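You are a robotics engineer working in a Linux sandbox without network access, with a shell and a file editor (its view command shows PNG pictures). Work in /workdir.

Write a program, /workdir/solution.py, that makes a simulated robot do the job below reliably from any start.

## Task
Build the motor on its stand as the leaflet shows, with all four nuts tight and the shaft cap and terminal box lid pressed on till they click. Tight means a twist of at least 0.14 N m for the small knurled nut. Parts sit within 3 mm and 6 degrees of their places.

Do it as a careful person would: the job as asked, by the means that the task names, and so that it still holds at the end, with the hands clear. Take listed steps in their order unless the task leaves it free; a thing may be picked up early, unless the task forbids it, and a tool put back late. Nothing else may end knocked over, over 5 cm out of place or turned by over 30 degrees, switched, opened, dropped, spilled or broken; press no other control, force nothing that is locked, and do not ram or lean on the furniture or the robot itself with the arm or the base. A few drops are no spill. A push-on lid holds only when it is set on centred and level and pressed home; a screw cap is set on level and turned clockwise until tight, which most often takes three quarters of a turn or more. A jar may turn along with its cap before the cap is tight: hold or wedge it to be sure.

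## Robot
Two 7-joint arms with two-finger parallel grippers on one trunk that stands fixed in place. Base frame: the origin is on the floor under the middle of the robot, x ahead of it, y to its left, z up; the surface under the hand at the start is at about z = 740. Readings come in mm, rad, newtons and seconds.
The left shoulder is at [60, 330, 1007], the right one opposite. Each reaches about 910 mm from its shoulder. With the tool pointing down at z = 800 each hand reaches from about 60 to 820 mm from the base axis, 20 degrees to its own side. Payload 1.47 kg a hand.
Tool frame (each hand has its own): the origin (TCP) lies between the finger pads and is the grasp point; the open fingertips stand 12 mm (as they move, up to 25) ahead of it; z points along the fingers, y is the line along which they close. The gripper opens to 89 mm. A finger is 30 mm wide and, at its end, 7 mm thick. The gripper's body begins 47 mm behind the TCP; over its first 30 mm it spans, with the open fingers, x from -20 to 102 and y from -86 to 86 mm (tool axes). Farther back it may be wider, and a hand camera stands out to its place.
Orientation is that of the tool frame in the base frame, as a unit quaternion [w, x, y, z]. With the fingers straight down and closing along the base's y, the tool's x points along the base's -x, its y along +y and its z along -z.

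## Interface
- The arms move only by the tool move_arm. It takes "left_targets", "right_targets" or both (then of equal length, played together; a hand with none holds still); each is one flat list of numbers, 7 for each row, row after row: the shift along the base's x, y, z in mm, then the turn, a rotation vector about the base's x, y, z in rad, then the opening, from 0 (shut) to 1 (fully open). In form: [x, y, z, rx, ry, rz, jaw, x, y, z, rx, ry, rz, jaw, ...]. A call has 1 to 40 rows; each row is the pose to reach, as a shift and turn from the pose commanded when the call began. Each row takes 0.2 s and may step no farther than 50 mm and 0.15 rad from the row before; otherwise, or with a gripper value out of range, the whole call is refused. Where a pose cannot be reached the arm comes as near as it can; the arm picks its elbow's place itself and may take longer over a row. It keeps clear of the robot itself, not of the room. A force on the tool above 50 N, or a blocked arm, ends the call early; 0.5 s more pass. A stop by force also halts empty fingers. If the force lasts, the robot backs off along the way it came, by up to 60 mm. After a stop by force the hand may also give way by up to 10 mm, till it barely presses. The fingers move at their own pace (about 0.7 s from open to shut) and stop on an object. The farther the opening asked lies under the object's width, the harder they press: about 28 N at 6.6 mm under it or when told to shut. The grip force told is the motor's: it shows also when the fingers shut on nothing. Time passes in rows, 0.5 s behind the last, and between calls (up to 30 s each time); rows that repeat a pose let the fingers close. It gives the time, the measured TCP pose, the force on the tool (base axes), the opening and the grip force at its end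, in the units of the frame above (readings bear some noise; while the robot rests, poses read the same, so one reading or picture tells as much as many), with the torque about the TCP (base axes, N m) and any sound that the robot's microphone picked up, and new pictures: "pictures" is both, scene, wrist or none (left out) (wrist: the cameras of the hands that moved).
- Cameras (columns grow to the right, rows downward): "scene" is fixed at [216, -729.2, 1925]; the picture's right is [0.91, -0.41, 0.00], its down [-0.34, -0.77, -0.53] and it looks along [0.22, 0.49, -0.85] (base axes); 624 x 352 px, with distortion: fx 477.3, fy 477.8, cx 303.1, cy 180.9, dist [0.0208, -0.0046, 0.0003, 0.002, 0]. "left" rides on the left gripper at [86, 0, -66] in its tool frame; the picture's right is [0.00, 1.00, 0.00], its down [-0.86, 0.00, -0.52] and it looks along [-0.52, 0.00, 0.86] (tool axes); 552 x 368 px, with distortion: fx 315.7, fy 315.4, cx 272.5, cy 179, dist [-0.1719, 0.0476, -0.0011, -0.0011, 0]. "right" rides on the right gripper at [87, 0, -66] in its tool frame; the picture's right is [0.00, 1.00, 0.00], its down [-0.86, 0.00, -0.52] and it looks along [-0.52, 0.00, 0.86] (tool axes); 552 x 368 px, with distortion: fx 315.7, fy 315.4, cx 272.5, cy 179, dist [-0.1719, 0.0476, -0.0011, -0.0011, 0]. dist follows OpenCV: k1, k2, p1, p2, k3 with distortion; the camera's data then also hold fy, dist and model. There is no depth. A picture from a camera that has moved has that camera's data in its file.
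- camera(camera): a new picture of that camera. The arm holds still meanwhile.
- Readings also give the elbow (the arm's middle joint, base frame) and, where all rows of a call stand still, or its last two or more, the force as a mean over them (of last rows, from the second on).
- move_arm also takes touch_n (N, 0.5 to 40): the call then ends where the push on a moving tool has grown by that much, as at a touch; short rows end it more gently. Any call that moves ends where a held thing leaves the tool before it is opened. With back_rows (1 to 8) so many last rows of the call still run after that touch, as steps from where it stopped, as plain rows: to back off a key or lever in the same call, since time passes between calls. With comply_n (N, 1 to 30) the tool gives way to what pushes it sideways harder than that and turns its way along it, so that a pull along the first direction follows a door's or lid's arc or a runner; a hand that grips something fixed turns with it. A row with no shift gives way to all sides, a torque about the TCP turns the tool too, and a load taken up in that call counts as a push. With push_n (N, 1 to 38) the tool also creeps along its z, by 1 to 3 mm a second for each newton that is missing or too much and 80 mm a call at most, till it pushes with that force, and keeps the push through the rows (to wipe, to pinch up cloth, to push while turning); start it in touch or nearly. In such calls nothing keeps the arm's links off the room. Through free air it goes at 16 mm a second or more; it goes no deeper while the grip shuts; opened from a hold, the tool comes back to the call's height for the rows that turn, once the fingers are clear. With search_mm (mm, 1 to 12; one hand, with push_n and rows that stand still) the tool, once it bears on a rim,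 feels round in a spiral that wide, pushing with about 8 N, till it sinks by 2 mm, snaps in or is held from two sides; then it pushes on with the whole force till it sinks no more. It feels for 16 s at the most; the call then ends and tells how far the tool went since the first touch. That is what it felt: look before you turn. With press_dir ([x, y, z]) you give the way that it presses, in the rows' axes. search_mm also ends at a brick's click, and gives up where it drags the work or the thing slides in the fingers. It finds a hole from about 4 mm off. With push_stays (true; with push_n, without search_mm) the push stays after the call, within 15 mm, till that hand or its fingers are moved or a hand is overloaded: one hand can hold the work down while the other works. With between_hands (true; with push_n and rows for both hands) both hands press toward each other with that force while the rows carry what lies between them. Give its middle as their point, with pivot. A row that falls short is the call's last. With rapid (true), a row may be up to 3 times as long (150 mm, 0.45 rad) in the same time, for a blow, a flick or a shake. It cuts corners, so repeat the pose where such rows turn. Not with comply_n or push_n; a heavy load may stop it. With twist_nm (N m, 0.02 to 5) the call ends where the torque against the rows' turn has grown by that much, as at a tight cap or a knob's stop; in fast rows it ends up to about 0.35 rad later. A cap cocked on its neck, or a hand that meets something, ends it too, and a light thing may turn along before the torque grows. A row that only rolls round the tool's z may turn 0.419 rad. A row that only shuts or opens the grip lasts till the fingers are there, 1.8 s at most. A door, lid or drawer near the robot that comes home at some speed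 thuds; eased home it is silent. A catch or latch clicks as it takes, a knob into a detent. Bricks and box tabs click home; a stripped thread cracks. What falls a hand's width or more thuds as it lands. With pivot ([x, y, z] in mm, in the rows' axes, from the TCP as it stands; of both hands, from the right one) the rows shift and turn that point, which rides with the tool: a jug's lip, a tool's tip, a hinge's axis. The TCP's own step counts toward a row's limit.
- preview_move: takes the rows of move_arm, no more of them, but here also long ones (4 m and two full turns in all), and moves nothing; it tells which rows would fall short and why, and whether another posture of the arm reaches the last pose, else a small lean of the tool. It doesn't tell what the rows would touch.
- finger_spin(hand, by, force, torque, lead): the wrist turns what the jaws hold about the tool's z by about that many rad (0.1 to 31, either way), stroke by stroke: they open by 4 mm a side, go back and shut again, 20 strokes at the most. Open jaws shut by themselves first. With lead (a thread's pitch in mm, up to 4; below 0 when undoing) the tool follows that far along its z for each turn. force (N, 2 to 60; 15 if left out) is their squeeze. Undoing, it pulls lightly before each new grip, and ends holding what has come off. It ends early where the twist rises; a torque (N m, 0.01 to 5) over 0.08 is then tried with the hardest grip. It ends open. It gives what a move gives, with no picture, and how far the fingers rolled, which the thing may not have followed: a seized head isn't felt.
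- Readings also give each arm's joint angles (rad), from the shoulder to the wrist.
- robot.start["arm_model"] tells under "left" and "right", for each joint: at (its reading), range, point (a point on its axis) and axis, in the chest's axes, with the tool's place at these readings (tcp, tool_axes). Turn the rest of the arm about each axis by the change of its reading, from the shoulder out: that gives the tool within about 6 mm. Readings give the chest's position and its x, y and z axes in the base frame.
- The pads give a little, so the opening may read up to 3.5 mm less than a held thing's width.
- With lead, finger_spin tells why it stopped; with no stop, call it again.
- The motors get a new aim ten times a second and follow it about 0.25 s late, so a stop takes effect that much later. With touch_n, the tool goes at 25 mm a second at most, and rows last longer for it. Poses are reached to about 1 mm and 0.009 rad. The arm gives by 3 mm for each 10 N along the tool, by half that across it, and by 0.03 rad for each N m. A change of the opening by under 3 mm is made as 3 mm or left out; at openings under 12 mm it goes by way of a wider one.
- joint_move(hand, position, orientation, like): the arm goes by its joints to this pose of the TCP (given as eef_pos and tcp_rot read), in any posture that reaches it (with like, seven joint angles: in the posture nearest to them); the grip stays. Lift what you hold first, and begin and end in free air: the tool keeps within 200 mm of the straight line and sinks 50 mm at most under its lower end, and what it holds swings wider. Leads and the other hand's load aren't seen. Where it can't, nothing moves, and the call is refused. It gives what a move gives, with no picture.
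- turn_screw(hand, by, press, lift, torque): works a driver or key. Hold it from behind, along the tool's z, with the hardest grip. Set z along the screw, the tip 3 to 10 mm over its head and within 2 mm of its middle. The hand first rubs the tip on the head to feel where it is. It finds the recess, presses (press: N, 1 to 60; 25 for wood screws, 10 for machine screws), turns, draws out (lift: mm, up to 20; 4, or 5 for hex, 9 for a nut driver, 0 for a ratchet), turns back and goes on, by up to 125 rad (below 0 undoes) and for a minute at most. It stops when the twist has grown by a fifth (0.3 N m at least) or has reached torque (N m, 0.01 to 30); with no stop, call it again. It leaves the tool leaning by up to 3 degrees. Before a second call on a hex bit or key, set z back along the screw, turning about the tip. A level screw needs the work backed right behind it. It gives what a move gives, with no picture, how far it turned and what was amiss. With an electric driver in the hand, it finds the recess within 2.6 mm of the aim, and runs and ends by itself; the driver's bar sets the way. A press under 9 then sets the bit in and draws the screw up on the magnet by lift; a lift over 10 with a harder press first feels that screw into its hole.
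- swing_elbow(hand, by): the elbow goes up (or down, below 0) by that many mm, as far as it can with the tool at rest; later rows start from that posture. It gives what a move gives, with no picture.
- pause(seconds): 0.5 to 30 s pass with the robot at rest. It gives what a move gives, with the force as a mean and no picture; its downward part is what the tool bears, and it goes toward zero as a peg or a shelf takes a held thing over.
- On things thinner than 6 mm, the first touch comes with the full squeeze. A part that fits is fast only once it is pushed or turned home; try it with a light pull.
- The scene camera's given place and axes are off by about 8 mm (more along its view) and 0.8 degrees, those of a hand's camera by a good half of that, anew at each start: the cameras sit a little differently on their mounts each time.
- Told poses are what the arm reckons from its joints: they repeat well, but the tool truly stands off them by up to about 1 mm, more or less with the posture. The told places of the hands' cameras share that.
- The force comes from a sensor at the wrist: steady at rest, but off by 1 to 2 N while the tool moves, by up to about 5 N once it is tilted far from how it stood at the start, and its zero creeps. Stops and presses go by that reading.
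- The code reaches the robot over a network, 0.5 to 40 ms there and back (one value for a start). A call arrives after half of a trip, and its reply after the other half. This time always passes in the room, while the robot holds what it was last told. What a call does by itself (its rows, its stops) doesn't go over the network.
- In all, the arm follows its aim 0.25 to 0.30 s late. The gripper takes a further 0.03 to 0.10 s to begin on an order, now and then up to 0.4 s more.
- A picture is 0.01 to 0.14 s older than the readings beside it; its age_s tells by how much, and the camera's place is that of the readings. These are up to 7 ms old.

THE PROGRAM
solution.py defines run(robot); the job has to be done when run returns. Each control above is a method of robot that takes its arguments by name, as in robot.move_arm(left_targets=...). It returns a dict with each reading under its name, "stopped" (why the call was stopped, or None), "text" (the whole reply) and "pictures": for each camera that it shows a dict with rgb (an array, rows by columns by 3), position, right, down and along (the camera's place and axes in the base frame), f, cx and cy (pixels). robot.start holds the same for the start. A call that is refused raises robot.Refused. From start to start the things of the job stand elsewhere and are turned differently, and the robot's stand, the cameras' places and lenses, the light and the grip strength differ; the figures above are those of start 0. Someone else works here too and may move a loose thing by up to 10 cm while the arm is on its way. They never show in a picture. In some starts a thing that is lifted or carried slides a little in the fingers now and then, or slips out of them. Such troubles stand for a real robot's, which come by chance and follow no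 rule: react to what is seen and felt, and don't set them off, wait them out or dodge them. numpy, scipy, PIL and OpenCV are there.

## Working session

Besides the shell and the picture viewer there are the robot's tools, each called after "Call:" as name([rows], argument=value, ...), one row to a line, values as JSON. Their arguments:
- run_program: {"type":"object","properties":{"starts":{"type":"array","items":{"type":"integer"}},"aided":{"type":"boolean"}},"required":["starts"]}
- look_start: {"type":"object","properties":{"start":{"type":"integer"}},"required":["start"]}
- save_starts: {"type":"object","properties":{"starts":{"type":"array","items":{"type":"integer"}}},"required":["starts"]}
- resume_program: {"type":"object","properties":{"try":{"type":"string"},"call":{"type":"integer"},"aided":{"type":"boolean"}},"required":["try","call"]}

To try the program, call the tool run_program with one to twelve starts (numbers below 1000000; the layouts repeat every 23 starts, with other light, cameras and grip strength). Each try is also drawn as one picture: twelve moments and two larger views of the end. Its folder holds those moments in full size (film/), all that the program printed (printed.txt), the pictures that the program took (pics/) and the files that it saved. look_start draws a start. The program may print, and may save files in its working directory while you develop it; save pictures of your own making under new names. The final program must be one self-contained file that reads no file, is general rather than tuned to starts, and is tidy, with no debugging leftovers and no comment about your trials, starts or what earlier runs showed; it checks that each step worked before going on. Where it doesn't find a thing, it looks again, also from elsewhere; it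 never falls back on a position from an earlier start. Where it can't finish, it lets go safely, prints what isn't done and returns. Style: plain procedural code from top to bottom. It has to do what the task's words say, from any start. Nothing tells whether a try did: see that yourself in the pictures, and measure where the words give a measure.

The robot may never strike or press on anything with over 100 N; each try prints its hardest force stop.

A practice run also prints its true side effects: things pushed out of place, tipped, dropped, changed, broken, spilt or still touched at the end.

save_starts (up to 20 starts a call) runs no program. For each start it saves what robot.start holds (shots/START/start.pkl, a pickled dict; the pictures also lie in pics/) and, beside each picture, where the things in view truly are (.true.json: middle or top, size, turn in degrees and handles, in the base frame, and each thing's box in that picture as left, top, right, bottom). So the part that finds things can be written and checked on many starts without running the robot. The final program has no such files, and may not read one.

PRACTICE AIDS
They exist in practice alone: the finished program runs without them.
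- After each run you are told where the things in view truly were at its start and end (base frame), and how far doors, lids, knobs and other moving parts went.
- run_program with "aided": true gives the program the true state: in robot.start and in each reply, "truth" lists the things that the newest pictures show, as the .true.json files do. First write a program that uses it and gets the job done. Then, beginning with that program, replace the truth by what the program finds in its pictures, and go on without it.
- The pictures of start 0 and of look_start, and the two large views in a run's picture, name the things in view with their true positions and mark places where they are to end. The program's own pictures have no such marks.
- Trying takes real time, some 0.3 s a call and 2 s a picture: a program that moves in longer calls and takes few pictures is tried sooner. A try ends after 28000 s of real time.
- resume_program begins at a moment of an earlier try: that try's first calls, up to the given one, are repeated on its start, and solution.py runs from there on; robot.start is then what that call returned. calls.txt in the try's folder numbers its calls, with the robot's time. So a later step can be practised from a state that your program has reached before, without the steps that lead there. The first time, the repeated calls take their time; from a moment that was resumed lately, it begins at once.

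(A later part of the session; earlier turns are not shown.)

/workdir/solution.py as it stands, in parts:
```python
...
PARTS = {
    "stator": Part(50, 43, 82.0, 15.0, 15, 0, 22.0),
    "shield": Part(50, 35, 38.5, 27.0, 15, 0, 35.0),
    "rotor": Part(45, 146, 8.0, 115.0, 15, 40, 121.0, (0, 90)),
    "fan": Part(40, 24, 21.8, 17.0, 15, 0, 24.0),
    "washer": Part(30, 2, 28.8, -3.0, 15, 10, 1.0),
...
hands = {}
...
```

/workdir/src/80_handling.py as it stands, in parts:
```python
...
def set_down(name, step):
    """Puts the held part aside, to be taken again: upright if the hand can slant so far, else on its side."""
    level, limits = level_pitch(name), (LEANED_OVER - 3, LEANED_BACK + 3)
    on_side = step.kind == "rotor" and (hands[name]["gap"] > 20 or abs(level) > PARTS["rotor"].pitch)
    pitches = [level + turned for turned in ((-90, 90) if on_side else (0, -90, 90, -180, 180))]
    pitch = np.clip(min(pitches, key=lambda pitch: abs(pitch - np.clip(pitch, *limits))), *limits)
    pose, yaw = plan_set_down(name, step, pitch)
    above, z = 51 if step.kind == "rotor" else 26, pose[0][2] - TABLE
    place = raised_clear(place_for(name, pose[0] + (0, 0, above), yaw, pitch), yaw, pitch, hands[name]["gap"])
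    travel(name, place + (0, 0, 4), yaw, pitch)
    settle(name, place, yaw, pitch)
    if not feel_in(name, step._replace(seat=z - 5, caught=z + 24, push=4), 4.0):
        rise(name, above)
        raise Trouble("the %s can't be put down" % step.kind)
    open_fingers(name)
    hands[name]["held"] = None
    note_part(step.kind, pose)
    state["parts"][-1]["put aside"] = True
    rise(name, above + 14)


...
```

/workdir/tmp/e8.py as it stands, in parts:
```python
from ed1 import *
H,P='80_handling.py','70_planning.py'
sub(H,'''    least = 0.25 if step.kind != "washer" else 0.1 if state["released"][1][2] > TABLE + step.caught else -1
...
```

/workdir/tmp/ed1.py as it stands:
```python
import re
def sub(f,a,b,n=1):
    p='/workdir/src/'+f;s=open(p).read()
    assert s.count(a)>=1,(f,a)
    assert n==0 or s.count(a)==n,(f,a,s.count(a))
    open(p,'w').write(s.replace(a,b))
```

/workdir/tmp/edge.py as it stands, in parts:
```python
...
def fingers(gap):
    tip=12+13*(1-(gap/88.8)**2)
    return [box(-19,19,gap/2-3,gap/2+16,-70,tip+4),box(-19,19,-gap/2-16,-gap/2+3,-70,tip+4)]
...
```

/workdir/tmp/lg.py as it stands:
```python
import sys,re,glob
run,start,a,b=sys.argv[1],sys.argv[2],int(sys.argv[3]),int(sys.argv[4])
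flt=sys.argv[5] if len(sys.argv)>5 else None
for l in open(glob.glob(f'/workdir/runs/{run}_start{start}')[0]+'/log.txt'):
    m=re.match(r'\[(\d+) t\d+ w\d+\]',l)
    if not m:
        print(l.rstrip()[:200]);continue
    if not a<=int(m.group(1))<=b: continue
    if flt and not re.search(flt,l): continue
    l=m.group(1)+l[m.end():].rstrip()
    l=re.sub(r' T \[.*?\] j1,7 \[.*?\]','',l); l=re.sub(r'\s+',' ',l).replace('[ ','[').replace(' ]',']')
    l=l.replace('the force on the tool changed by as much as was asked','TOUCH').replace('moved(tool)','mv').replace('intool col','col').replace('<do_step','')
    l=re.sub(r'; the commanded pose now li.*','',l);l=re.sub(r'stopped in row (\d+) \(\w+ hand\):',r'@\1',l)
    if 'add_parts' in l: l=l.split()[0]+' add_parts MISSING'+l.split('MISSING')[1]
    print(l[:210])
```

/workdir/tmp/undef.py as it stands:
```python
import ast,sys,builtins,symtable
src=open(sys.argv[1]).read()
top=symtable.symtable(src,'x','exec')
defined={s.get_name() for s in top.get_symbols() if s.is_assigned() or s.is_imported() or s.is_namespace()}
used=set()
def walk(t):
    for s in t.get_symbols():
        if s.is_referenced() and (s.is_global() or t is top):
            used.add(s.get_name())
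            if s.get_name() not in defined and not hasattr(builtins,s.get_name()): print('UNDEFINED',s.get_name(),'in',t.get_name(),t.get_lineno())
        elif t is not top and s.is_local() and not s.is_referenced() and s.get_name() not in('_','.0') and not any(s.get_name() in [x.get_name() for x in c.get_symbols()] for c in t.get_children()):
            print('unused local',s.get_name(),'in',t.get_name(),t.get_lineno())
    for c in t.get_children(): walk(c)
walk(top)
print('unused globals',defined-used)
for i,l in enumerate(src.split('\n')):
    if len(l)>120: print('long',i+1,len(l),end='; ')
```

Call:
run_program(starts=[415,416,417,423,428,431,432,433,434,435], aided=true)

```text
start 415: the program ran to its end; ended at 506 s after 214 calls; force stops 0; side effects: none; picture: runs/043_start415/film.png
truly, at the start (base frame, mm): motor flange stand middle [604.0, 60.0, 798.0], turned -177.0 degrees; preload washer middle [409.0, 127.0, 759.0], turned -83.0 degrees; ball bearing middle [526.0, 325.0, 744.0], turned -94.0 degrees; fan motor stator middle [492.0, 508.0, 762.0], turned 97.0 degrees; cage rotor middle [612.0, 339.0, 822.0], turned -119.0 degrees; brass spacer middle [699.0, 164.0, 744.0], turned -18.0 degrees; ball bearing middle [783.0, 339.0, 744.0], turned -120.0 degrees; rear end shield middle [603.0, -141.0, 757.0], turned 82.0 degrees; shaft seal middle [389.0, 8.0, 744.0], turned 22.0 degrees; cooling fan middle [758.0, -171.0, 752.0], turned 79.0 degrees; run capacitor middle [665.0, 235.0, 771.0], turned -79.0 degrees; small knurled nut middle [509.0, -301.0, 750.0], turned 41.0 degrees; small knurled nut middle [387.0, -238.0, 750.0], turned -65.0 degrees; small knurled nut middle [724.0, -316.0, 750.0], turned -35.0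 degrees; small knurled nut middle [444.0, -174.0, 750.0], turned -122.0 degrees; shaft cap middle [386.0, -106.0, 747.0], turned 165.0 degrees
truly, at the end (base frame, mm): motor flange stand middle [604.0, 60.0, 798.0], turned -177.0 degrees; ball bearing middle [606.0, 60.0, 794.0], turned -122.0 degrees; fan motor stator middle [605.0, 60.0, 814.0], turned 3.0 degrees; cage rotor middle [593.0, 129.0, 793.0], turned -146.0 degrees; brass spacer middle [699.0, 164.0, 744.0], turned -18.0 degrees; rear end shield middle [603.0, -141.0, 757.0], turned 82.0 degrees; shaft seal middle [389.0, 8.0, 744.0], turned 22.0 degrees; cooling fan middle [758.0, -171.0, 752.0], turned 79.0 degrees; run capacitor middle [665.0, 235.0, 771.0], turned -79.0 degrees; small knurled nut middle [509.0, -301.0, 750.0], turned 41.0 degrees; small knurled nut middle [387.0, -238.0, 750.0], turned -65.0 degrees; small knurled nut middle [724.0, -316.0, 750.0], turned -35.0 degrees; small knurled nut middle [444.0, -174.0, 750.0], turned -122.0 degrees; shaft cap middle [386.0, -106.0, 747.0], turned 165.0 degrees; terminal box lid middle [760.0, 148.0, 748.0], turned 100.0 degrees; rotor holder middle [613.0, 339.0, 765.0], turned -119.0 degrees

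start 416: the program ran to its end; ended at 510 s after 265 calls; force stops 0; side effects: none; picture: runs/043_start416/film.png
truly, at the start (base frame, mm): motor flange stand middle [577.0, 16.0, 798.0], turned -91.0 degrees; preload washer middle [458.0, 184.0, 759.0], turned -81.0 degrees; ball bearing middle [725.0, 372.0, 744.0], turned -11.0 degrees; fan motor stator middle [425.0, 37.0, 762.0], turned -64.0 degrees; cage rotor middle [606.0, 185.0, 822.0], turned -90.0 degrees; brass spacer middle [583.0, 330.0, 744.0], turned -159.0 degrees; ball bearing middle [711.0, 260.0, 744.0], turned -49.0 degrees; rear end shield middle [641.0, -170.0, 757.0], turned -175.0 degrees; shaft seal middle [379.0, -396.0, 744.0], turned 61.0 degrees; cooling fan middle [522.0, -366.0, 752.0], turned 5.0 degrees; run capacitor middle [716.0, 65.0, 771.0], turned -172.0 degrees; small knurled nut middle [515.0, -283.0, 750.0], turned 40.0 degrees; small knurled nut middle [690.0, -381.0, 750.0], turned 169.0 degrees; small knurled nut middle [630.0, -299.0, 750.0], turned 89.0 degrees; small knurled nut middle [493.0, -122.0, 750.0], turned 39.0 degrees; shaft cap middle [408.0, -192.0, 747.0], turned 81.0 degrees
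truly, at the end (base frame, mm): motor flange stand middle [577.0, 16.0, 798.0], turned -91.0 degrees; ball bearing middle [725.0, 372.0, 744.0], turned -11.0 degrees; fan motor stator middle [577.0, 18.0, 814.0], turned -91.0 degrees; cage rotor middle [576.0, 19.0, 830.0], turned -62.0 degrees; brass spacer middle [583.0, 330.0, 744.0], turned -159.0 degrees; rear end shield middle [641.0, -170.0, 757.0], turned -175.0 degrees; shaft seal middle [379.0, -396.0, 744.0], turned 61.0 degrees; cooling fan middle [522.0, -366.0, 752.0], turned 5.0 degrees; run capacitor middle [796.0, 60.0, 774.0], turned -147.0 degrees; small knurled nut middle [515.0, -283.0, 750.0], turned 40.0 degrees; small knurled nut middle [690.0, -381.0, 750.0], turned 169.0 degrees; small knurled nut middle [630.0, -299.0, 750.0], turned 89.0 degrees; small knurled nut middle [493.0, -122.0, 750.0], turned 39.0 degrees; shaft cap middle [408.0, -192.0, 747.0], turned 81.0 degrees; terminal box lid middle [741.0, -56.0, 748.0], turned -140.0 degrees; rotor holder middle [606.0, 185.0, 765.0], turned -90.0 degrees

start 417: the program ran to its end; ended at 728 s after 392 calls; force stops 0; side effects: none; picture: runs/043_start417/film.png
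truly, at the start (base frame, mm): motor flange stand middle [716.0, 106.0, 798.0], turned 5.0 degrees; preload washer middle [469.0, 285.0, 759.0], turned -84.0 degrees; ball bearing middle [501.0, 141.0, 744.0], turned -100.0 degrees; fan motor stator middle [609.0, 268.0, 762.0], turned -149.0 degrees; cage rotor middle [785.0, 438.0, 822.0], turned -77.0 degrees; brass spacer middle [528.0, 407.0, 744.0], turned 170.0 degrees; ball bearing middle [620.0, 492.0, 744.0], turned -146.0 degrees; rear end shield middle [530.0, 29.0, 757.0], turned -14.0 degrees; shaft seal middle [425.0, -36.0, 744.0], turned -24.0 degrees; cooling fan middle [700.0, -137.0, 752.0], turned 42.0 degrees; run capacitor middle [693.0, 442.0, 771.0], turned -42.0 degrees; small knurled nut middle [564.0, 133.0, 750.0], turned -46.0 degrees; small knurled nut middle [513.0, -187.0, 750.0], turned -87.0 degrees; small knurled nut middle [452.0, 133.0, 750.0], turned -129.0 degrees; small knurled nut middle [585.0, -163.0, 750.0], turned -43.0 degrees; shaft cap middle [500.0, -74.0, 747.0], turned 164.0 degrees
truly, at the end (base frame, mm): motor flange stand middle [684.0, 117.0, 798.0], turned -13.0 degrees; fan motor stator middle [683.0, 117.0, 814.0], turned -13.0 degrees; cage rotor middle [683.0, 117.0, 830.0], turned 167.0 degrees; brass spacer middle [528.0, 407.0, 744.0], turned 170.0 degrees; ball bearing middle [620.0, 492.0, 744.0], turned -146.0 degrees; rear end shield middle [530.0, 29.0, 757.0], turned -14.0 degrees; shaft seal middle [425.0, -36.0, 744.0], turned -24.0 degrees; cooling fan middle [700.0, -137.0, 752.0], turned 42.0 degrees; run capacitor middle [683.0, 444.0, 771.0], turned -47.0 degrees; small knurled nut middle [564.0, 133.0, 750.0], turned -46.0 degrees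; small knurled nut middle [513.0, -187.0, 750.0], turned -87.0 degrees; small knurled nut middle [452.0, 133.0, 750.0], turned -129.0 degrees; small knurled nut middle [585.0, -163.0, 750.0], turned -43.0 degrees; terminal box lid middle [704.0, -30.0, 748.0], turned -165.0 degrees; leaflet middle [968.0, 102.0, 873.0], turned -88.0 degrees; washer rest middle [469.0, 285.0, 749.0], turned -84.0 degrees

start 423: the program ran to its end; ended at 563 s after 232 calls; force stops 0; side effects: none; picture: runs/043_start423/film.png
truly, at the start (base frame, mm): motor flange stand middle [428.0, 2.0, 798.0], turned -87.0 degrees; preload washer middle [285.0, 201.0, 759.0], turned -79.0 degrees; ball bearing middle [314.0, -34.0, 744.0], turned -57.0 degrees; fan motor stator middle [396.0, 190.0, 762.0], turned -97.0 degrees; cage rotor middle [519.0, 219.0, 822.0], turned -124.0 degrees; brass spacer middle [374.0, 307.0, 744.0], turned -107.0 degrees; ball bearing middle [242.0, 88.0, 744.0], turned 16.0 degrees; rear end shield middle [603.0, -326.0, 757.0], turned -117.0 degrees; shaft seal middle [227.0, -83.0, 744.0], turned -92.0 degrees; cooling fan middle [424.0, -367.0, 752.0], turned 178.0 degrees; run capacitor middle [558.0, -152.0, 771.0], turned 4.0 degrees; small knurled nut middle [312.0, -204.0, 750.0], turned 81.0 degrees; small knurled nut middle [555.0, 98.0, 750.0], turned 18.0 degrees; small knurled nut middle [349.0, -339.0, 750.0], turned 33.0 degrees; small knurled nut middle [270.0, -385.0, 750.0], turned 61.0 degrees; shaft cap middle [288.0, -91.0, 747.0], turned 138.0 degrees
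truly, at the end (base frame, mm): motor flange stand middle [428.0, 2.0, 798.0], turned -87.0 degrees; ball bearing middle [428.0, 3.0, 794.0], turned -83.0 degrees; fan motor stator middle [428.0, 4.0, 814.0], turned -177.0 degrees; cage rotor middle [382.0, -255.0, 761.0], turned -150.0 degrees; brass spacer middle [374.0, 307.0, 744.0], turned -107.0 degrees; ball bearing middle [242.0, 88.0, 744.0], turned 16.0 degrees; rear end shield middle [603.0, -326.0, 757.0], turned -117.0 degrees; shaft seal middle [227.0, -83.0, 744.0], turned -92.0 degrees; cooling fan middle [424.0, -367.0, 752.0], turned 178.0 degrees; run capacitor middle [559.0, -152.0, 771.0], turned 4.0 degrees; small knurled nut middle [312.0, -204.0, 750.0], turned 81.0 degrees; small knurled nut middle [555.0, 98.0, 750.0], turned 18.0 degrees; small knurled nut middle [349.0, -339.0, 750.0], turned 33.0 degrees; small knurled nut middle [270.0, -385.0, 750.0], turned 61.0 degrees; shaft cap middle [288.0, -91.0, 747.0], turned 138.0 degrees; terminal box lid middle [488.0, -215.0, 748.0], turned 161.0 degrees

start 428: the program ran to its end; ended at 420 s after 237 calls; force stops 0; side effects: none; picture: runs/043_start428/film.png
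truly, at the start (base frame, mm): motor flange stand middle [516.0, -54.0, 798.0], turned -101.0 degrees; preload washer middle [345.0, 72.0, 759.0], turned -79.0 degrees; ball bearing middle [349.0, 185.0, 744.0], turned 88.0 degrees; fan motor stator middle [357.0, 355.0, 762.0], turned 177.0 degrees; cage rotor middle [520.0, 215.0, 822.0], turned -118.0 degrees; brass spacer middle [434.0, 343.0, 744.0], turned -109.0 degrees; ball bearing middle [384.0, -64.0, 744.0], turned 35.0 degrees; rear end shield middle [471.0, -257.0, 757.0], turned -154.0 degrees; shaft seal middle [525.0, -367.0, 744.0], turned 47.0 degrees; cooling fan middle [382.0, -411.0, 752.0], turned 45.0 degrees; run capacitor middle [650.0, -140.0, 771.0], turned 153.0 degrees; small knurled nut middle [314.0, -40.0, 750.0], turned -26.0 degrees; small knurled nut middle [604.0, -210.0, 750.0], turned 79.0 degrees; small knurled nut middle [298.0, -202.0, 750.0], turned -13.0 degrees; small knurled nut middle [545.0, -456.0, 750.0], turned -25.0 degrees; shaft cap middle [281.0, -123.0, 747.0], turned 110.0 degrees
truly, at the end (base frame, mm): motor flange stand middle [516.0, -54.0, 798.0], turned -101.0 degrees; fan motor stator middle [517.0, -52.0, 814.0], turned 169.0 degrees; cage rotor middle [517.0, -52.0, 830.0], turned -13.0 degrees; brass spacer middle [434.0, 343.0, 744.0], turned -109.0 degrees; rear end shield middle [471.0, -257.0, 757.0], turned -154.0 degrees; shaft seal middle [525.0, -367.0, 744.0], turned 47.0 degrees; cooling fan middle [382.0, -411.0, 752.0], turned 45.0 degrees; run capacitor middle [650.0, -140.0, 771.0], turned 153.0 degrees; small knurled nut middle [314.0, -40.0, 750.0], turned -26.0 degrees; small knurled nut middle [604.0, -210.0, 750.0], turned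 79.0 degrees; small knurled nut middle [298.0, -202.0, 750.0], turned -13.0 degrees; small knurled nut middle [545.0, -456.0, 750.0], turned -25.0 degrees; shaft cap middle [281.0, -123.0, 747.0], turned 110.0 degrees; terminal box lid middle [369.0, -183.0, 748.0], turned -162.0 degrees; washer rest middle [345.0, 72.0, 749.0], turned -79.0 degrees; rotor holder middle [520.0, 215.0, 765.0], turned -118.0 degrees

start 431: the program ran to its end; ended at 237 s after 123 calls; force stops 0; side effects: none; picture: runs/043_start431/film.png
truly, at the start (base frame, mm): motor flange stand middle [631.0, -29.0, 798.0], turned -91.0 degrees; preload washer middle [447.0, 146.0, 759.0], turned -65.0 degrees; ball bearing middle [513.0, -105.0, 744.0], turned -1.0 degrees; fan motor stator middle [613.0, 156.0, 762.0], turned -40.0 degrees; cage rotor middle [649.0, 288.0, 822.0], turned -117.0 degrees; brass spacer middle [464.0, 233.0, 744.0], turned -163.0 degrees; ball bearing middle [812.0, 185.0, 744.0], turned 39.0 degrees; rear end shield middle [837.0, -332.0, 757.0], turned 93.0 degrees; shaft seal middle [727.0, -260.0, 744.0], turned -15.0 degrees; cooling fan middle [553.0, -301.0, 752.0], turned 20.0 degrees; run capacitor middle [612.0, -193.0, 771.0], turned 120.0 degrees; small knurled nut middle [423.0, -365.0, 750.0], turned 93.0 degrees; small knurled nut middle [516.0, 55.0, 750.0], turned -30.0 degrees; small knurled nut middle [429.0, -51.0, 750.0], turned -59.0 degrees; small knurled nut middle [731.0, -332.0, 750.0], turned 46.0 degrees; shaft cap middle [540.0, -207.0, 747.0], turned -92.0 degrees
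truly, at the end (base frame, mm): motor flange stand middle [631.0, -29.0, 798.0], turned -91.0 degrees; fan motor stator middle [631.0, -27.0, 814.0], turned -1.0 degrees; cage rotor middle [631.0, -27.0, 830.0], turned -148.0 degrees; brass spacer middle [464.0, 233.0, 744.0], turned -163.0 degrees; ball bearing middle [812.0, 185.0, 744.0], turned 39.0 degrees; rear end shield middle [837.0, -332.0, 757.0], turned 93.0 degrees; shaft seal middle [727.0, -260.0, 744.0], turned -15.0 degrees; cooling fan middle [553.0, -301.0, 752.0], turned 20.0 degrees; run capacitor middle [612.0, -193.0, 771.0], turned 120.0 degrees; small knurled nut middle [423.0, -365.0, 750.0], turned 93.0 degrees; small knurled nut middle [516.0, 55.0, 750.0], turned -30.0 degrees; small knurled nut middle [429.0, -51.0, 750.0], turned -59.0 degrees; small knurled nut middle [731.0, -332.0, 750.0], turned 46.0 degrees; shaft cap middle [540.0, -207.0, 747.0], turned -92.0 degrees; terminal box lid middle [803.0, 65.0, 748.0], turned -127.0 degrees; washer rest middle [447.0, 146.0, 749.0], turned -65.0 degrees

start 432: the program ran to its end; ended at 714 s after 502 calls; force stops 0; side effects: fm rotor is still touched; picture: runs/043_start432/film.png
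truly, at the start (base frame, mm): motor flange stand middle [590.0, 59.0, 798.0], turned 166.0 degrees; preload washer middle [375.0, 279.0, 759.0], turned -92.0 degrees; ball bearing middle [666.0, 191.0, 744.0], turned 19.0 degrees; fan motor stator middle [401.0, 48.0, 762.0], turned 166.0 degrees; cage rotor middle [528.0, 426.0, 822.0], turned -67.0 degrees; brass spacer middle [508.0, 340.0, 744.0], turned -59.0 degrees; ball bearing middle [592.0, 255.0, 744.0], turned -170.0 degrees; rear end shield middle [507.0, -103.0, 757.0], turned 128.0 degrees; shaft seal middle [407.0, -87.0, 744.0], turned 55.0 degrees; cooling fan middle [542.0, -234.0, 752.0], turned -71.0 degrees; run capacitor middle [500.0, 269.0, 771.0], turned 48.0 degrees; small knurled nut middle [379.0, -163.0, 750.0], turned 161.0 degrees; small knurled nut middle [613.0, -139.0, 750.0], turned -107.0 degrees; small knurled nut middle [502.0, -321.0, 750.0], turned 137.0 degrees; small knurled nut middle [445.0, -247.0, 750.0], turned -86.0 degrees; shaft cap middle [461.0, -319.0, 747.0], turned 98.0 degrees
truly, at the end (base frame, mm): motor flange stand middle [590.0, 59.0, 798.0], turned 166.0 degrees; ball bearing middle [592.0, 58.0, 794.0], turned -56.0 degrees; fan motor stator middle [593.0, 59.0, 814.0], turned 166.0 degrees; cage rotor middle [528.0, 425.0, 868.0], turned -45.0 degrees; brass spacer middle [508.0, 340.0, 744.0], turned -59.0 degrees; ball bearing middle [592.0, 255.0, 744.0], turned -170.0 degrees; rear end shield middle [507.0, -103.0, 757.0], turned 128.0 degrees; shaft seal middle [407.0, -87.0, 744.0], turned 55.0 degrees; cooling fan middle [542.0, -234.0, 752.0], turned -71.0 degrees; run capacitor middle [500.0, 269.0, 771.0], turned 48.0 degrees;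 small knurled nut middle [379.0, -163.0, 750.0], turned 161.0 degrees; small knurled nut middle [613.0, -139.0, 750.0], turned -107.0 degrees; small knurled nut middle [502.0, -321.0, 750.0], turned 137.0 degrees; small knurled nut middle [445.0, -247.0, 750.0], turned -86.0 degrees; shaft cap middle [461.0, -319.0, 747.0], turned 98.0 degrees; terminal box lid middle [726.0, -163.0, 748.0], turned 103.0 degrees

start 433: the program ran to its end; ended at 523 s after 223 calls; force stops 0; side effects: none; picture: runs/043_start433/film.png
truly, at the start (base frame, mm): motor flange stand middle [633.0, -11.0, 798.0], turned -89.0 degrees; preload washer middle [508.0, 143.0, 759.0], turned -108.0 degrees; ball bearing middle [544.0, 357.0, 744.0], turned 16.0 degrees; fan motor stator middle [549.0, 263.0, 762.0], turned 127.0 degrees; cage rotor middle [674.0, 255.0, 822.0], turned -101.0 degrees; brass spacer middle [604.0, 363.0, 744.0], turned 94.0 degrees; ball bearing middle [427.0, 97.0, 744.0], turned 12.0 degrees; rear end shield middle [570.0, -197.0, 757.0], turned 105.0 degrees; shaft seal middle [524.0, -305.0, 744.0], turned -113.0 degrees; cooling fan middle [649.0, -336.0, 752.0], turned 31.0 degrees; run capacitor middle [766.0, -28.0, 771.0], turned 155.0 degrees; small knurled nut middle [528.0, -105.0, 750.0], turned -127.0 degrees; small knurled nut middle [482.0, -128.0, 750.0], turned -139.0 degrees; small knurled nut middle [524.0, 54.0, 750.0], turned -51.0 degrees; small knurled nut middle [487.0, 5.0, 750.0], turned 163.0 degrees; shaft cap middle [475.0, -300.0, 747.0], turned -122.0 degrees
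truly, at the end (base frame, mm): motor flange stand middle [633.0, -11.0, 798.0], turned -89.0 degrees; ball bearing middle [544.0, 357.0, 744.0], turned 16.0 degrees; fan motor stator middle [634.0, -9.0, 814.0], turned -179.0 degrees; cage rotor middle [522.0, -112.0, 761.0], turned 54.0 degrees; brass spacer middle [604.0, 363.0, 744.0], turned 94.0 degrees; ball bearing middle [633.0, -9.0, 794.0], turned 17.0 degrees; rear end shield middle [570.0, -198.0, 757.0], turned 103.0 degrees; shaft seal middle [524.0, -305.0, 744.0], turned -113.0 degrees; cooling fan middle [649.0, -336.0, 752.0], turned 31.0 degrees; run capacitor middle [766.0, -28.0, 771.0], turned 155.0 degrees; small knurled nut middle [509.0, -157.0, 750.0], turned 159.0 degrees; small knurled nut middle [482.0, -128.0, 750.0], turned -139.0 degrees; small knurled nut middle [524.0, 54.0, 750.0], turned -51.0 degrees; small knurled nut middle [487.0, 5.0, 750.0], turned 163.0 degrees; shaft cap middle [475.0, -300.0, 747.0], turned -122.0 degrees; terminal box lid middle [686.0, -182.0, 748.0], turned 19.0 degrees

start 434: the program ran to its end; ended at 239 s after 119 calls; force stops 0; side effects: none; picture: runs/043_start434/film.png
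truly, at the start (base frame, mm): motor flange stand middle [479.0, -8.0, 798.0], turned 37.0 degrees; preload washer middle [386.0, 184.0, 759.0], turned -85.0 degrees; ball bearing middle [443.0, 352.0, 744.0], turned 147.0 degrees; fan motor stator middle [506.0, 183.0, 762.0], turned 44.0 degrees; cage rotor middle [528.0, 315.0, 822.0], turned -84.0 degrees; brass spacer middle [720.0, 108.0, 744.0], turned -38.0 degrees; ball bearing middle [352.0, 344.0, 744.0], turned 39.0 degrees; rear end shield middle [436.0, -200.0, 757.0], turned 145.0 degrees; shaft seal middle [451.0, -432.0, 744.0], turned 6.0 degrees; cooling fan middle [480.0, -351.0, 752.0], turned 69.0 degrees; run capacitor middle [672.0, 203.0, 771.0], turned -177.0 degrees; small knurled nut middle [325.0, -243.0, 750.0], turned -20.0 degrees; small knurled nut middle [336.0, -180.0, 750.0], turned 123.0 degrees; small knurled nut middle [628.0, -298.0, 750.0], turned 44.0 degrees; small knurled nut middle [702.0, -252.0, 750.0], turned -28.0 degrees; shaft cap middle [600.0, -407.0, 747.0], turned -85.0 degrees
truly, at the end (base frame, mm): motor flange stand middle [479.0, -8.0, 798.0], turned 37.0 degrees; fan motor stator middle [478.0, -8.0, 814.0], turned -53.0 degrees; cage rotor middle [478.0, -9.0, 830.0], turned -127.0 degrees; brass spacer middle [720.0, 108.0, 744.0], turned -38.0 degrees; ball bearing middle [352.0, 344.0, 744.0], turned 39.0 degrees; rear end shield middle [436.0, -200.0, 757.0], turned 145.0 degrees; shaft seal middle [451.0, -432.0, 744.0], turned 6.0 degrees; cooling fan middle [480.0, -351.0, 752.0], turned 69.0 degrees; run capacitor middle [672.0, 203.0, 771.0], turned -177.0 degrees; small knurled nut middle [325.0, -243.0, 750.0], turned -20.0 degrees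; small knurled nut middle [336.0, -180.0, 750.0], turned 123.0 degrees; small knurled nut middle [628.0, -298.0, 750.0], turned 44.0 degrees; small knurled nut middle [702.0, -252.0, 750.0], turned -28.0 degrees; shaft cap middle [600.0, -407.0, 747.0], turned -85.0 degrees; terminal box lid middle [687.0, -133.0, 748.0], turned 24.0 degrees; washer rest middle [386.0, 184.0, 749.0], turned -85.0 degrees

start 435: the program ran to its end; ended at 231 s after 122 calls; force stops 0; side effects: none; picture: runs/043_start435/film.png
truly, at the start (base frame, mm): motor flange stand middle [504.0, 80.0, 798.0], turned -180.0 degrees; preload washer middle [361.0, 277.0, 759.0], turned -91.0 degrees; ball bearing middle [339.0, 468.0, 744.0], turned 155.0 degrees; fan motor stator middle [587.0, 239.0, 762.0], turned -82.0 degrees; cage rotor middle [501.0, 424.0, 822.0], turned -118.0 degrees; brass spacer middle [474.0, 306.0, 744.0], turned -33.0 degrees; ball bearing middle [439.0, 193.0, 744.0], turned -64.0 degrees; rear end shield middle [400.0, -93.0, 757.0], turned -89.0 degrees; shaft seal middle [508.0, -245.0, 744.0], turned -162.0 degrees; cooling fan middle [692.0, -224.0, 752.0], turned -74.0 degrees; run capacitor middle [678.0, -2.0, 771.0], turned -142.0 degrees; small knurled nut middle [571.0, -58.0, 750.0], turned 71.0 degrees; small knurled nut middle [330.0, 56.0, 750.0], turned 119.0 degrees; small knurled nut middle [565.0, -330.0, 750.0], turned 5.0 degrees; small knurled nut middle [646.0, -128.0, 750.0], turned -156.0 degrees; shaft cap middle [422.0, -206.0, 747.0], turned 35.0 degrees
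truly, at the end (base frame, mm): motor flange stand middle [504.0, 80.0, 798.0], turned -180.0 degrees; ball bearing middle [339.0, 468.0, 744.0], turned 155.0 degrees; fan motor stator middle [507.0, 81.0, 814.0], turned -180.0 degrees; cage rotor middle [507.0, 80.0, 830.0], turned -160.0 degrees; brass spacer middle [474.0, 306.0, 744.0], turned -33.0 degrees; rear end shield middle [400.0, -93.0, 757.0], turned -89.0 degrees; shaft seal middle [508.0, -245.0, 744.0], turned -162.0 degrees; cooling fan middle [692.0, -224.0, 752.0], turned -74.0 degrees; run capacitor middle [678.0, -2.0, 771.0], turned -142.0 degrees; small knurled nut middle [571.0, -58.0, 750.0], turned 71.0 degrees; small knurled nut middle [330.0, 56.0, 750.0], turned 119.0 degrees; small knurled nut middle [565.0, -330.0, 750.0], turned 5.0 degrees; small knurled nut middle [646.0, -128.0, 750.0], turned -156.0 degrees; shaft cap middle [422.0, -206.0, 747.0], turned 35.0 degrees; terminal box lid middle [575.0, -152.0, 748.0], turned -17.0 degrees; washer rest middle [361.0, 277.0, 749.0], turned -91.0 degrees
```

```bash
cd /workdir; for s in 415 423 432 433; do echo "#### $s"; sed -n '/STEP 3/,/STEP 4/p' runs/043_start$s/log.txt | grep "INJECT\|TROUBLE\|plan_grasp\|plan_set_down\|measure_hold held\|WALL\|close_on" | grep -v "TOUCH\|as was asked\|free_hands" | cut -c1-125 | sed 's/ t[0-9]* w[0-9]*//' | head -22; done; python3 tmp/lg.py 043 432 100 260 "fit measure_hold|lower rotor" | cut -c1-170 | head -24
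```

```text
#### 415
[86] ** plan_grasp rotor [612.1 339.8 749. ] -> left 30 0 True
[92] L close_on<grasp 2 p [612.8 339.3 888.1] tip 123.3 yaw 30/0 gap 7.6 28N F [-0.9  0.3  0. ] T [-0.03, -0.1, 0.0
[95] INJECT TROUBLE drop rotor h110 s69
[96] !! set_in TROUBLE the rotor slipped out of the fingers
[106] ** plan_grasp rotor [606.3 162.4 743.5] -> left 249 -40.0 True
[119] !! grasp TROUBLE the fingers didn't get hold of the rotor
[121] ** plan_grasp rotor [606.  162.6 743.7] -> left 249 -20.0 True
[134] !! grasp TROUBLE the fingers didn't get hold of the rotor
[136] ** plan_grasp rotor [605.  162.6 743.3] -> left 71 30.0 True
[152] !! grasp TROUBLE the fingers didn't get hold of the rotor
[154] ** plan_grasp rotor [607.8 169.2 743.5] -> left 70 10.0 True
[171] !! grasp TROUBLE the fingers didn't get hold of the rotor
[173] ** plan_grasp rotor [608.  174.6 743.3] -> left 251 -40.0 True
[191] !! grasp TROUBLE the fingers didn't get hold of the rotor
[193] ** plan_grasp rotor [607.2 176.4 743.4] -> left 72 30.0 True
[212] !! grasp TROUBLE the fingers didn't get hold of the rotor
#### 423
[112] ** plan_grasp rotor [520.  219.8 749. ] -> left 120 0 True
[119] L close_on<grasp 2 p [518.7 219.9 888.8] tip 124.0 yaw 120/0 gap 7.6 28N F [-0.4  0.6 -0.2] T [-0.03, 0.01, 0
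[122] INJECT TROUBLE drop rotor h108 s76
[123] !! set_in TROUBLE the rotor slipped out of the fingers
[136] ** plan_grasp rotor [534.8  21.4 760.3] -> right -106 -60 True
[150] !! grasp TROUBLE the fingers didn't get hold of the rotor
[152] ** plan_grasp rotor [534.7  21.5 760.3] -> right -106 -60 True
[166] !! grasp TROUBLE the fingers didn't get hold of the rotor
[168] ** plan_grasp rotor [534.9  21.8 760.3] -> right -106 -60 True
[185] !! grasp TROUBLE the fingers didn't get hold of the rotor
[187] ** plan_grasp rotor [547.8  18.2 760.3] -> right -103 -60 True
[201] !! grasp TROUBLE the fingers didn't get hold of the rotor
[203] ** plan_grasp rotor [548.3  18.1 760.3] -> right -103 -60 True
[218] !! grasp TROUBLE the fingers didn't get hold of the rotor
[220] ** plan_grasp rotor [548.2  18.1 760.3] -> right -283 0 False
[226] R close_on<grasp 2 p [536.6 -34.  780.1] tip 16.5 yaw -283/0 gap 42.8 28N F [-2.   1.3  2. ] T [0.05, -0.02, 
[227] ** plan_set_down [ 347.8 -192.6  760.3] tilt 90 yaw -240
#### 432
[103] ** plan_grasp rotor [526.9 426.4 749. ] -> left 180 0 True
[110] L close_on<grasp 2 p [527.7 426.3 889.1] tip 124.4 yaw 180/0 gap 7.4 22N F [ 0.  -0.2  0.1] T [-0.02, 0.06, 0
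[112] INJECT TROUBLE drop rotor h69 s174
[113] !! set_in TROUBLE the rotor slipped out of the fingers
[123] ** plan_grasp rotor [544.6 270.7 760.3] -> left 256 0 False
[128] L close_on<grasp 2 p [530.7 218.1 778.9] tip 15.4 yaw 256/0 gap 43.3 22N F [ 1.2 -0.5  0.1] T [0.04, 0.07, 0.
[129] ** plan_set_down [428.4 207.3 760.3] tilt 90 yaw 240
[134] ** plan_grasp rotor [428.4 207.3 760.3] -> left 240 -60 True
[139] L close_on<grasp 2 p [359.8  87.2 769.8] tip 5.1 yaw 240/-60 gap 7.4 22N F [ 1.  -0.1  0.5] T [-0.02, 0.06, 0
[142] ** measure_hold held [ 39.6  -0.4 137.4] level 17.8
[144] ** measure_hold held [ 39.7  -0.6 137.4] level 17.8
[149] ** measure_hold held [ 39.8  -0.6 137.5] level 17.8
[154] ** measure_hold held [ 39.9  -0.7 137.5] level 17.8
[188] ** measure_hold held [ 40.   -0.8 137.5] level 17.8
[214] ** measure_hold held [ 40.   -0.8 137.5] level 17.8
[243] !! set_in TROUBLE the rotor doesn't go in
[243] ** plan_set_down [527.8 427.  749. ] tilt 0 yaw 300
[268] !! set_down TROUBLE the rotor can't be put down
[268] ** plan_set_down [527.8 427.  749. ] tilt 0 yaw 300
[293] !! set_down TROUBLE the rotor can't be put down
[293] ** plan_set_down [527.8 427.  749. ] tilt 0 yaw 300
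[315] !! set_down TROUBLE the rotor can't be put down
#### 433
[94] ** plan_grasp rotor [675.5 255.7 749. ] -> left 120 0 True
[100] L close_on<grasp 2 p [674.1 256.1 889. ] tip 124.2 yaw 120/0 gap 7.6 27N F [ 0.4  0.  -0.2] T [0.01, 0.03, 0.
[103] INJECT TROUBLE drop rotor h109 s49
[104] !! set_in TROUBLE the rotor slipped out of the fingers
[115] ** plan_grasp rotor [ 553.7 -134.7  760.3] -> right -216 -60 True
[120] R close_on<grasp 2 p [441.7 -53.7 769.3] tip 5.0 yaw -216/-60 gap 0.0 22N F [-0.1  0.   0. ] T [0.03, -0.01, 
[131] !! grasp TROUBLE the fingers didn't get hold of the rotor
[133] ** plan_grasp rotor [464.7 -69.5 760.3] -> right -36 -60 True
[149] !! grasp TROUBLE the fingers didn't get hold of the rotor
[151] ** plan_grasp rotor [ 553.7 -134.5  760.3] -> right -216 -60 True
[156] R close_on<grasp 2 p [441.5 -53.4 769.3] tip 5.0 yaw -216/-60 gap 0.0 22N F [0.1 0.3 0.1] T [0.02, 0.01, -0.0
[167] !! grasp TROUBLE the fingers didn't get hold of the rotor
[169] ** plan_grasp rotor [464.6 -69.8 760.3] -> right -36 -60 True
[182] !! grasp TROUBLE the fingers didn't get hold of the rotor
[184] ** plan_grasp rotor [463.9 -69.5 760.3] -> right -216 0 False
[200] !! grasp TROUBLE the fingers didn't get hold of the rotor
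[202] ** plan_grasp rotor [ 553.8 -134.4  760.3] -> right -216 -60 True
[210] R close_on<grasp 2 p [439.9 -53.  769.4] tip 5.1 yaw -216/-60 gap 0.0 22N F [-0.1  0.2  0.6] T [0.05, 0.06, 0
[221] !! grasp TROUBLE the fingers didn't get hold of the rotor
132 ** lower rotor foot 20.7
142 fit measure_hold<line_up rotor q 0.25 n 279 mv [0. -0.4 0.] z 106.0 lean 0.2 yaw -104.2 at [591.5 59.2] TRUE-est [-2.5 -9.9] z 99 tilt 9 yaw -89.0
142 fit measure_hold<line_up rotor q 0.64 n 288 mv [0.1 -0.3 0.3] z 104.7 lean 11.8 yaw -104.2 at [585.5 35.3] TRUE-est [-0.3 -0.7] z 99 tilt 9 yaw -89.0
144 fit measure_hold<line_up rotor q 0.62 n 288 mv [0.1 -0.1 0.] z 105.7 lean 0.3 yaw -104.1 at [592.8 60.2] TRUE-est [0. 0.2] z 104 tilt 4 yaw -89.0
144 fit measure_hold<line_up rotor q 0.64 n 288 mv [-0.1 -0.1 0.4] z 106.0 lean 1.1 yaw -104.1 at [593.2 61.9] TRUE-est [-0.1 -0.4] z 104 tilt 4 yaw -89.0
146 ** lower rotor foot 59.2
149 fit measure_hold<line_up rotor q 0.57 n 288 mv [0.1 -0.1 0.] z 105.1 lean 0.2 yaw -103.5 at [592.5 60.3] TRUE-est [0.5 -0.] z 103 tilt 4 yaw -88.0
149 fit measure_hold<line_up rotor q 0.64 n 289 mv [0.6 -0.1 -0.2] z 104.7 lean 0.5 yaw -103.5 at [592.6 60.8] TRUE-est [0.6 -0.2] z 103 tilt 4 yaw -88.0
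151 ** lower rotor foot 58.9
154 fit measure_hold<line_up rotor q 0.61 n 288 mv [0.1 -0. 0.] z 106.2 lean 0.2 yaw -103.5 at [593.2 59.4] TRUE-est [-0.1 0.8] z 104 tilt 4 yaw -88.0
154 fit measure_hold<line_up rotor q 0.65 n 287 mv [0.1 -0.1 0.7] z 106.5 lean 1.1 yaw -103.5 at [593.6 61.2] TRUE-est [-0.2 0.2] z 104 tilt 4 yaw -88.0
159 ** lower rotor foot 58.9
163 ** lower rotor foot 59.0
166 ** lower rotor foot 59.0
172 ** lower rotor foot 58.9
176 ** lower rotor foot 58.9
182 ** lower rotor foot 58.7
185 ** lower rotor foot 58.9
188 fit measure_hold<line_up rotor q 0.63 n 291 mv [0.1 -0.2 0.] z 105.7 lean 0.2 yaw -103.5 at [592.7 59.5] TRUE-est [0.4 0.7] z 104 tilt 4 yaw -88.0
188 fit measure_hold<line_up rotor q 0.67 n 290 mv [0.4 -0.2 -0.3] z 105.4 lean 0.4 yaw -103.5 at [592.7 59.9] TRUE-est [0.4 0.6] z 104 tilt 4 yaw -88.0
190 ** lower rotor foot 58.8
193 ** lower rotor foot 58.7
196 ** lower rotor foot 58.9
199 ** lower rotor foot 58.8
```

```bash
cd /workdir/tmp; python3 - <<'E'
from ed1 import *
sub('80_handling.py','''    """Puts the held part aside, to be taken again: upright if the hand can slant so far, else on its side."""
''','''    """Puts the held part aside, to be taken again: upright if the hand can slant so far, else on its side.
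    The rotor goes back into its holder only if it hangs by its shaft, fairly in line with the fingers."""
''')
sub('80_handling.py','(hands[name]["gap"] > 20 or abs(level) > PARTS["rotor"].pitch)','not (hands[name]["gap"] < 20 and -40 <= level <= 15)')
E
mv inject.py inject_rotor.py; cd ../src; ../tmp/mk.sh [0-9]*.py; cd ..; python3 tmp/undef.py solution.py | grep -v "unused local"; wc -l solution.py; cp solution.py tmp/clean_v3.py; rm -rf tmp/src_v3; cp -r src tmp/src_v3; sed -n 1,170p solution.py
```

```text
unused globals {'run'}
1904 solution.py
"""Builds the fan motor on its stand in the order of the leaflet.

The hand cameras find the parts and are calibrated on the stand. Each part is measured
where it lies, again in the fingers, set in by touch, and checked before the next one.
Lengths are in mm and angles in degrees; a part's frame has its origin under its middle.
"""
from collections import namedtuple
from contextlib import suppress
from functools import lru_cache

import cv2
import numpy as np
from scipy import ndimage
from scipy.spatial.transform import Rotation

# ---------------------------------------------------------------- geometry

def unit(v):
    return v / (np.linalg.norm(v, axis=-1, keepdims=True) + 1e-12)


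def turn(vector):
    return Rotation.from_rotvec(vector).as_matrix()


def turn_vector(R):
    return Rotation.from_matrix(R).as_rotvec()


def rz(degrees):
    return turn([0, 0, np.radians(degrees)])


def heading(v):
    return np.degrees(np.arctan2(v[1], v[0]))


def wrap(angle, period=360.0):
    return (angle + period / 2) % period - period / 2


def apart(a, b):
    """How far two places lie apart in plan."""
    return np.linalg.norm(np.subtract(a, b)[..., :2], axis=-1)


def grid(*ranges):
    """All combinations of the given values, one per row."""
    return np.stack(np.meshgrid(*ranges, indexing="ij"), -1).reshape(-1, len(ranges)).astype(float)


def resample(rows, along, count):
    """So many rows, evenly spaced by the measure along."""
    return np.transpose([np.interp(np.linspace(0, along[-1], count), along, column) for column in np.transpose(rows)])


def lean_of(R):
    """Angle between a frame's z and the vertical, in degrees."""
    return np.degrees(np.arccos(np.clip(R[2, 2], -1, 1)))


def tool_axes(yaw, pitch):
    """Fingers down at pitch 0; a positive pitch swings them away from the camera's side."""
    return rz(yaw) @ turn([0, -np.radians(pitch), 0]) @ np.diag([-1.0, 1.0, -1.0])


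def compose(a, b):
    """A pose is (place, axes). This is b, given in the frame a."""
    return a[0] + a[1] @ b[0], a[1] @ b[1]


def invert(a):
    return -a[1].T @ a[0], a[1].T


def varied(pose, moves, pivot, frame=np.eye(3)):
    """A stack of poses: this one shifted and turned (mm, degrees, in frame) about a point on its axis."""
    centre, turns = pose[0] + pivot * pose[1][:, 2], turn(np.radians(moves[:, 3:]) @ frame.T)
    return centre + moves[:, :3] @ frame.T + turns @ (pose[0] - centre), turns @ pose[1]


def points_at(pose, points):
    """Where a model's points are at a pose, or at each of a stack of poses."""
    return points @ np.swapaxes(pose[1], -1, -2) + pose[0][..., None, :]


def upright(x, y, z, yaw=0.0):
    return np.array([x, y, z], float), rz(yaw)


def tube(inner, outer, low, high, edges="tbis", x=0.0, y=0.0):
    """Solid of a model. Edges that show: t top, b bottom, i inner top, j inner bottom, s sides."""
    return "tube", edges, (x, y, inner, outer, low, high)


def box(x0, x1, y0, y1, low, high, edges="tbs"):
    return "box", edges, (x0, x1, y0, y1, low, high)


def outline(model, eye):
    """Points and tangents along a model's edges, as seen from eye (model frame)."""
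    points, tangents = [np.zeros((0, 3))], [np.zeros((0, 3))]

    def circle(x, y, r, z):
        a = np.linspace(0, 2 * np.pi, int(np.clip(4.5 * r, 20, 120)), endpoint=False)
        points.append(np.c_[x + r * np.cos(a), y + r * np.sin(a), z + 0 * a])
        tangents.append(np.c_[-np.sin(a), np.cos(a), 0 * a])

    def line(a, b):
        a, b = np.array(a), np.array(b)
        length = np.linalg.norm(b - a)
        end = min(2 / length, 0.33)
        t = np.linspace(end, 1 - end, int(np.clip(length / 1.6, 2, 70)))[:, None]
        points.append(a + (b - a) * t)
        tangents.append((b - a) / length + 0 * t)

    for kind, edges, size in model:
        if kind == "tube":
            x, y, inner, outer, low, high = size
            for letter, r, z in (("t", outer, high), ("b", outer, low), ("i", inner, high), ("j", inner, low)):
                if letter in edges and r > 0:
                    circle(x, y, r, z)
            if "s" in edges:
                toward = np.arctan2(eye[1] - y, eye[0] - x)
                side = np.arccos(min(1, outer / (np.hypot(eye[0] - x, eye[1] - y) + 1e-6)))
                for a in (toward - side, toward + side):
                    at = x + outer * np.cos(a), y + outer * np.sin(a)
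                    line((*at, low), (*at, high))
        else:
            x0, x1, y0, y1, low, high = size
            corners = (x0, y0), (x1, y0), (x1, y1), (x0, y1)
            for a, b in zip(corners, corners[1:] + corners[:1]):
                for letter, one, two in (("t", (*a, high), (*b, high)), ("b", (*a, low), (*b, low)),
                                         ("s", (*a, low), (*a, high))):
                    if letter in edges:
                        line(one, two)
    return np.vstack(points), np.vstack(tangents)


def with_all_edges(model):
    return [(shape, "tbijs", size) for shape, _, size in model]


def rim_of(model, pose):
    return points_at(pose, outline(with_all_edges(model), (1e3, 0, 0))[0])


def hidden(model, pose, points, eye, slack=0.15):
    """Which points a model at this pose hides from the eye (base frame)."""
    start = (points - pose[0]) @ pose[1]
    way = (eye - pose[0]) @ pose[1] - start
    way[abs(way) < 1e-9] = 1e-9
    hit = np.zeros(len(points), bool)
    for kind, _, size in model:
        if kind == "tube":
            x, y, inner, outer, low, high = size
            a, b = (low - 0.01 - start[:, 2]) / way[:, 2], (high - slack - start[:, 2]) / way[:, 2]
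            enter, leave = np.maximum(np.minimum(a, b), 0), np.minimum(np.maximum(a, b), 1)
            q, d = start[:, :2] - (x, y), way[:, :2]
            nearest = np.clip(-(q * d).sum(1) / (d * d).sum(1), enter, np.maximum(leave, enter))
            r = [np.linalg.norm(q + d * t[:, None], axis=1) for t in (nearest, enter, leave)]
            hit |= (leave > enter) & (r[0] < outer - slack) & ((np.maximum(r[1], r[2]) > inner + slack) | (inner == 0))
        else:
            a, b = (np.add(size[0::2], slack) - start) / way, (np.subtract(size[1::2], slack) - start) / way
            hit |= np.maximum(np.minimum(a, b).max(1), 0) < np.minimum(np.maximum(a, b).min(1), 1)
    return hit


# ---------------------------------------------------------------- the things of the job
```

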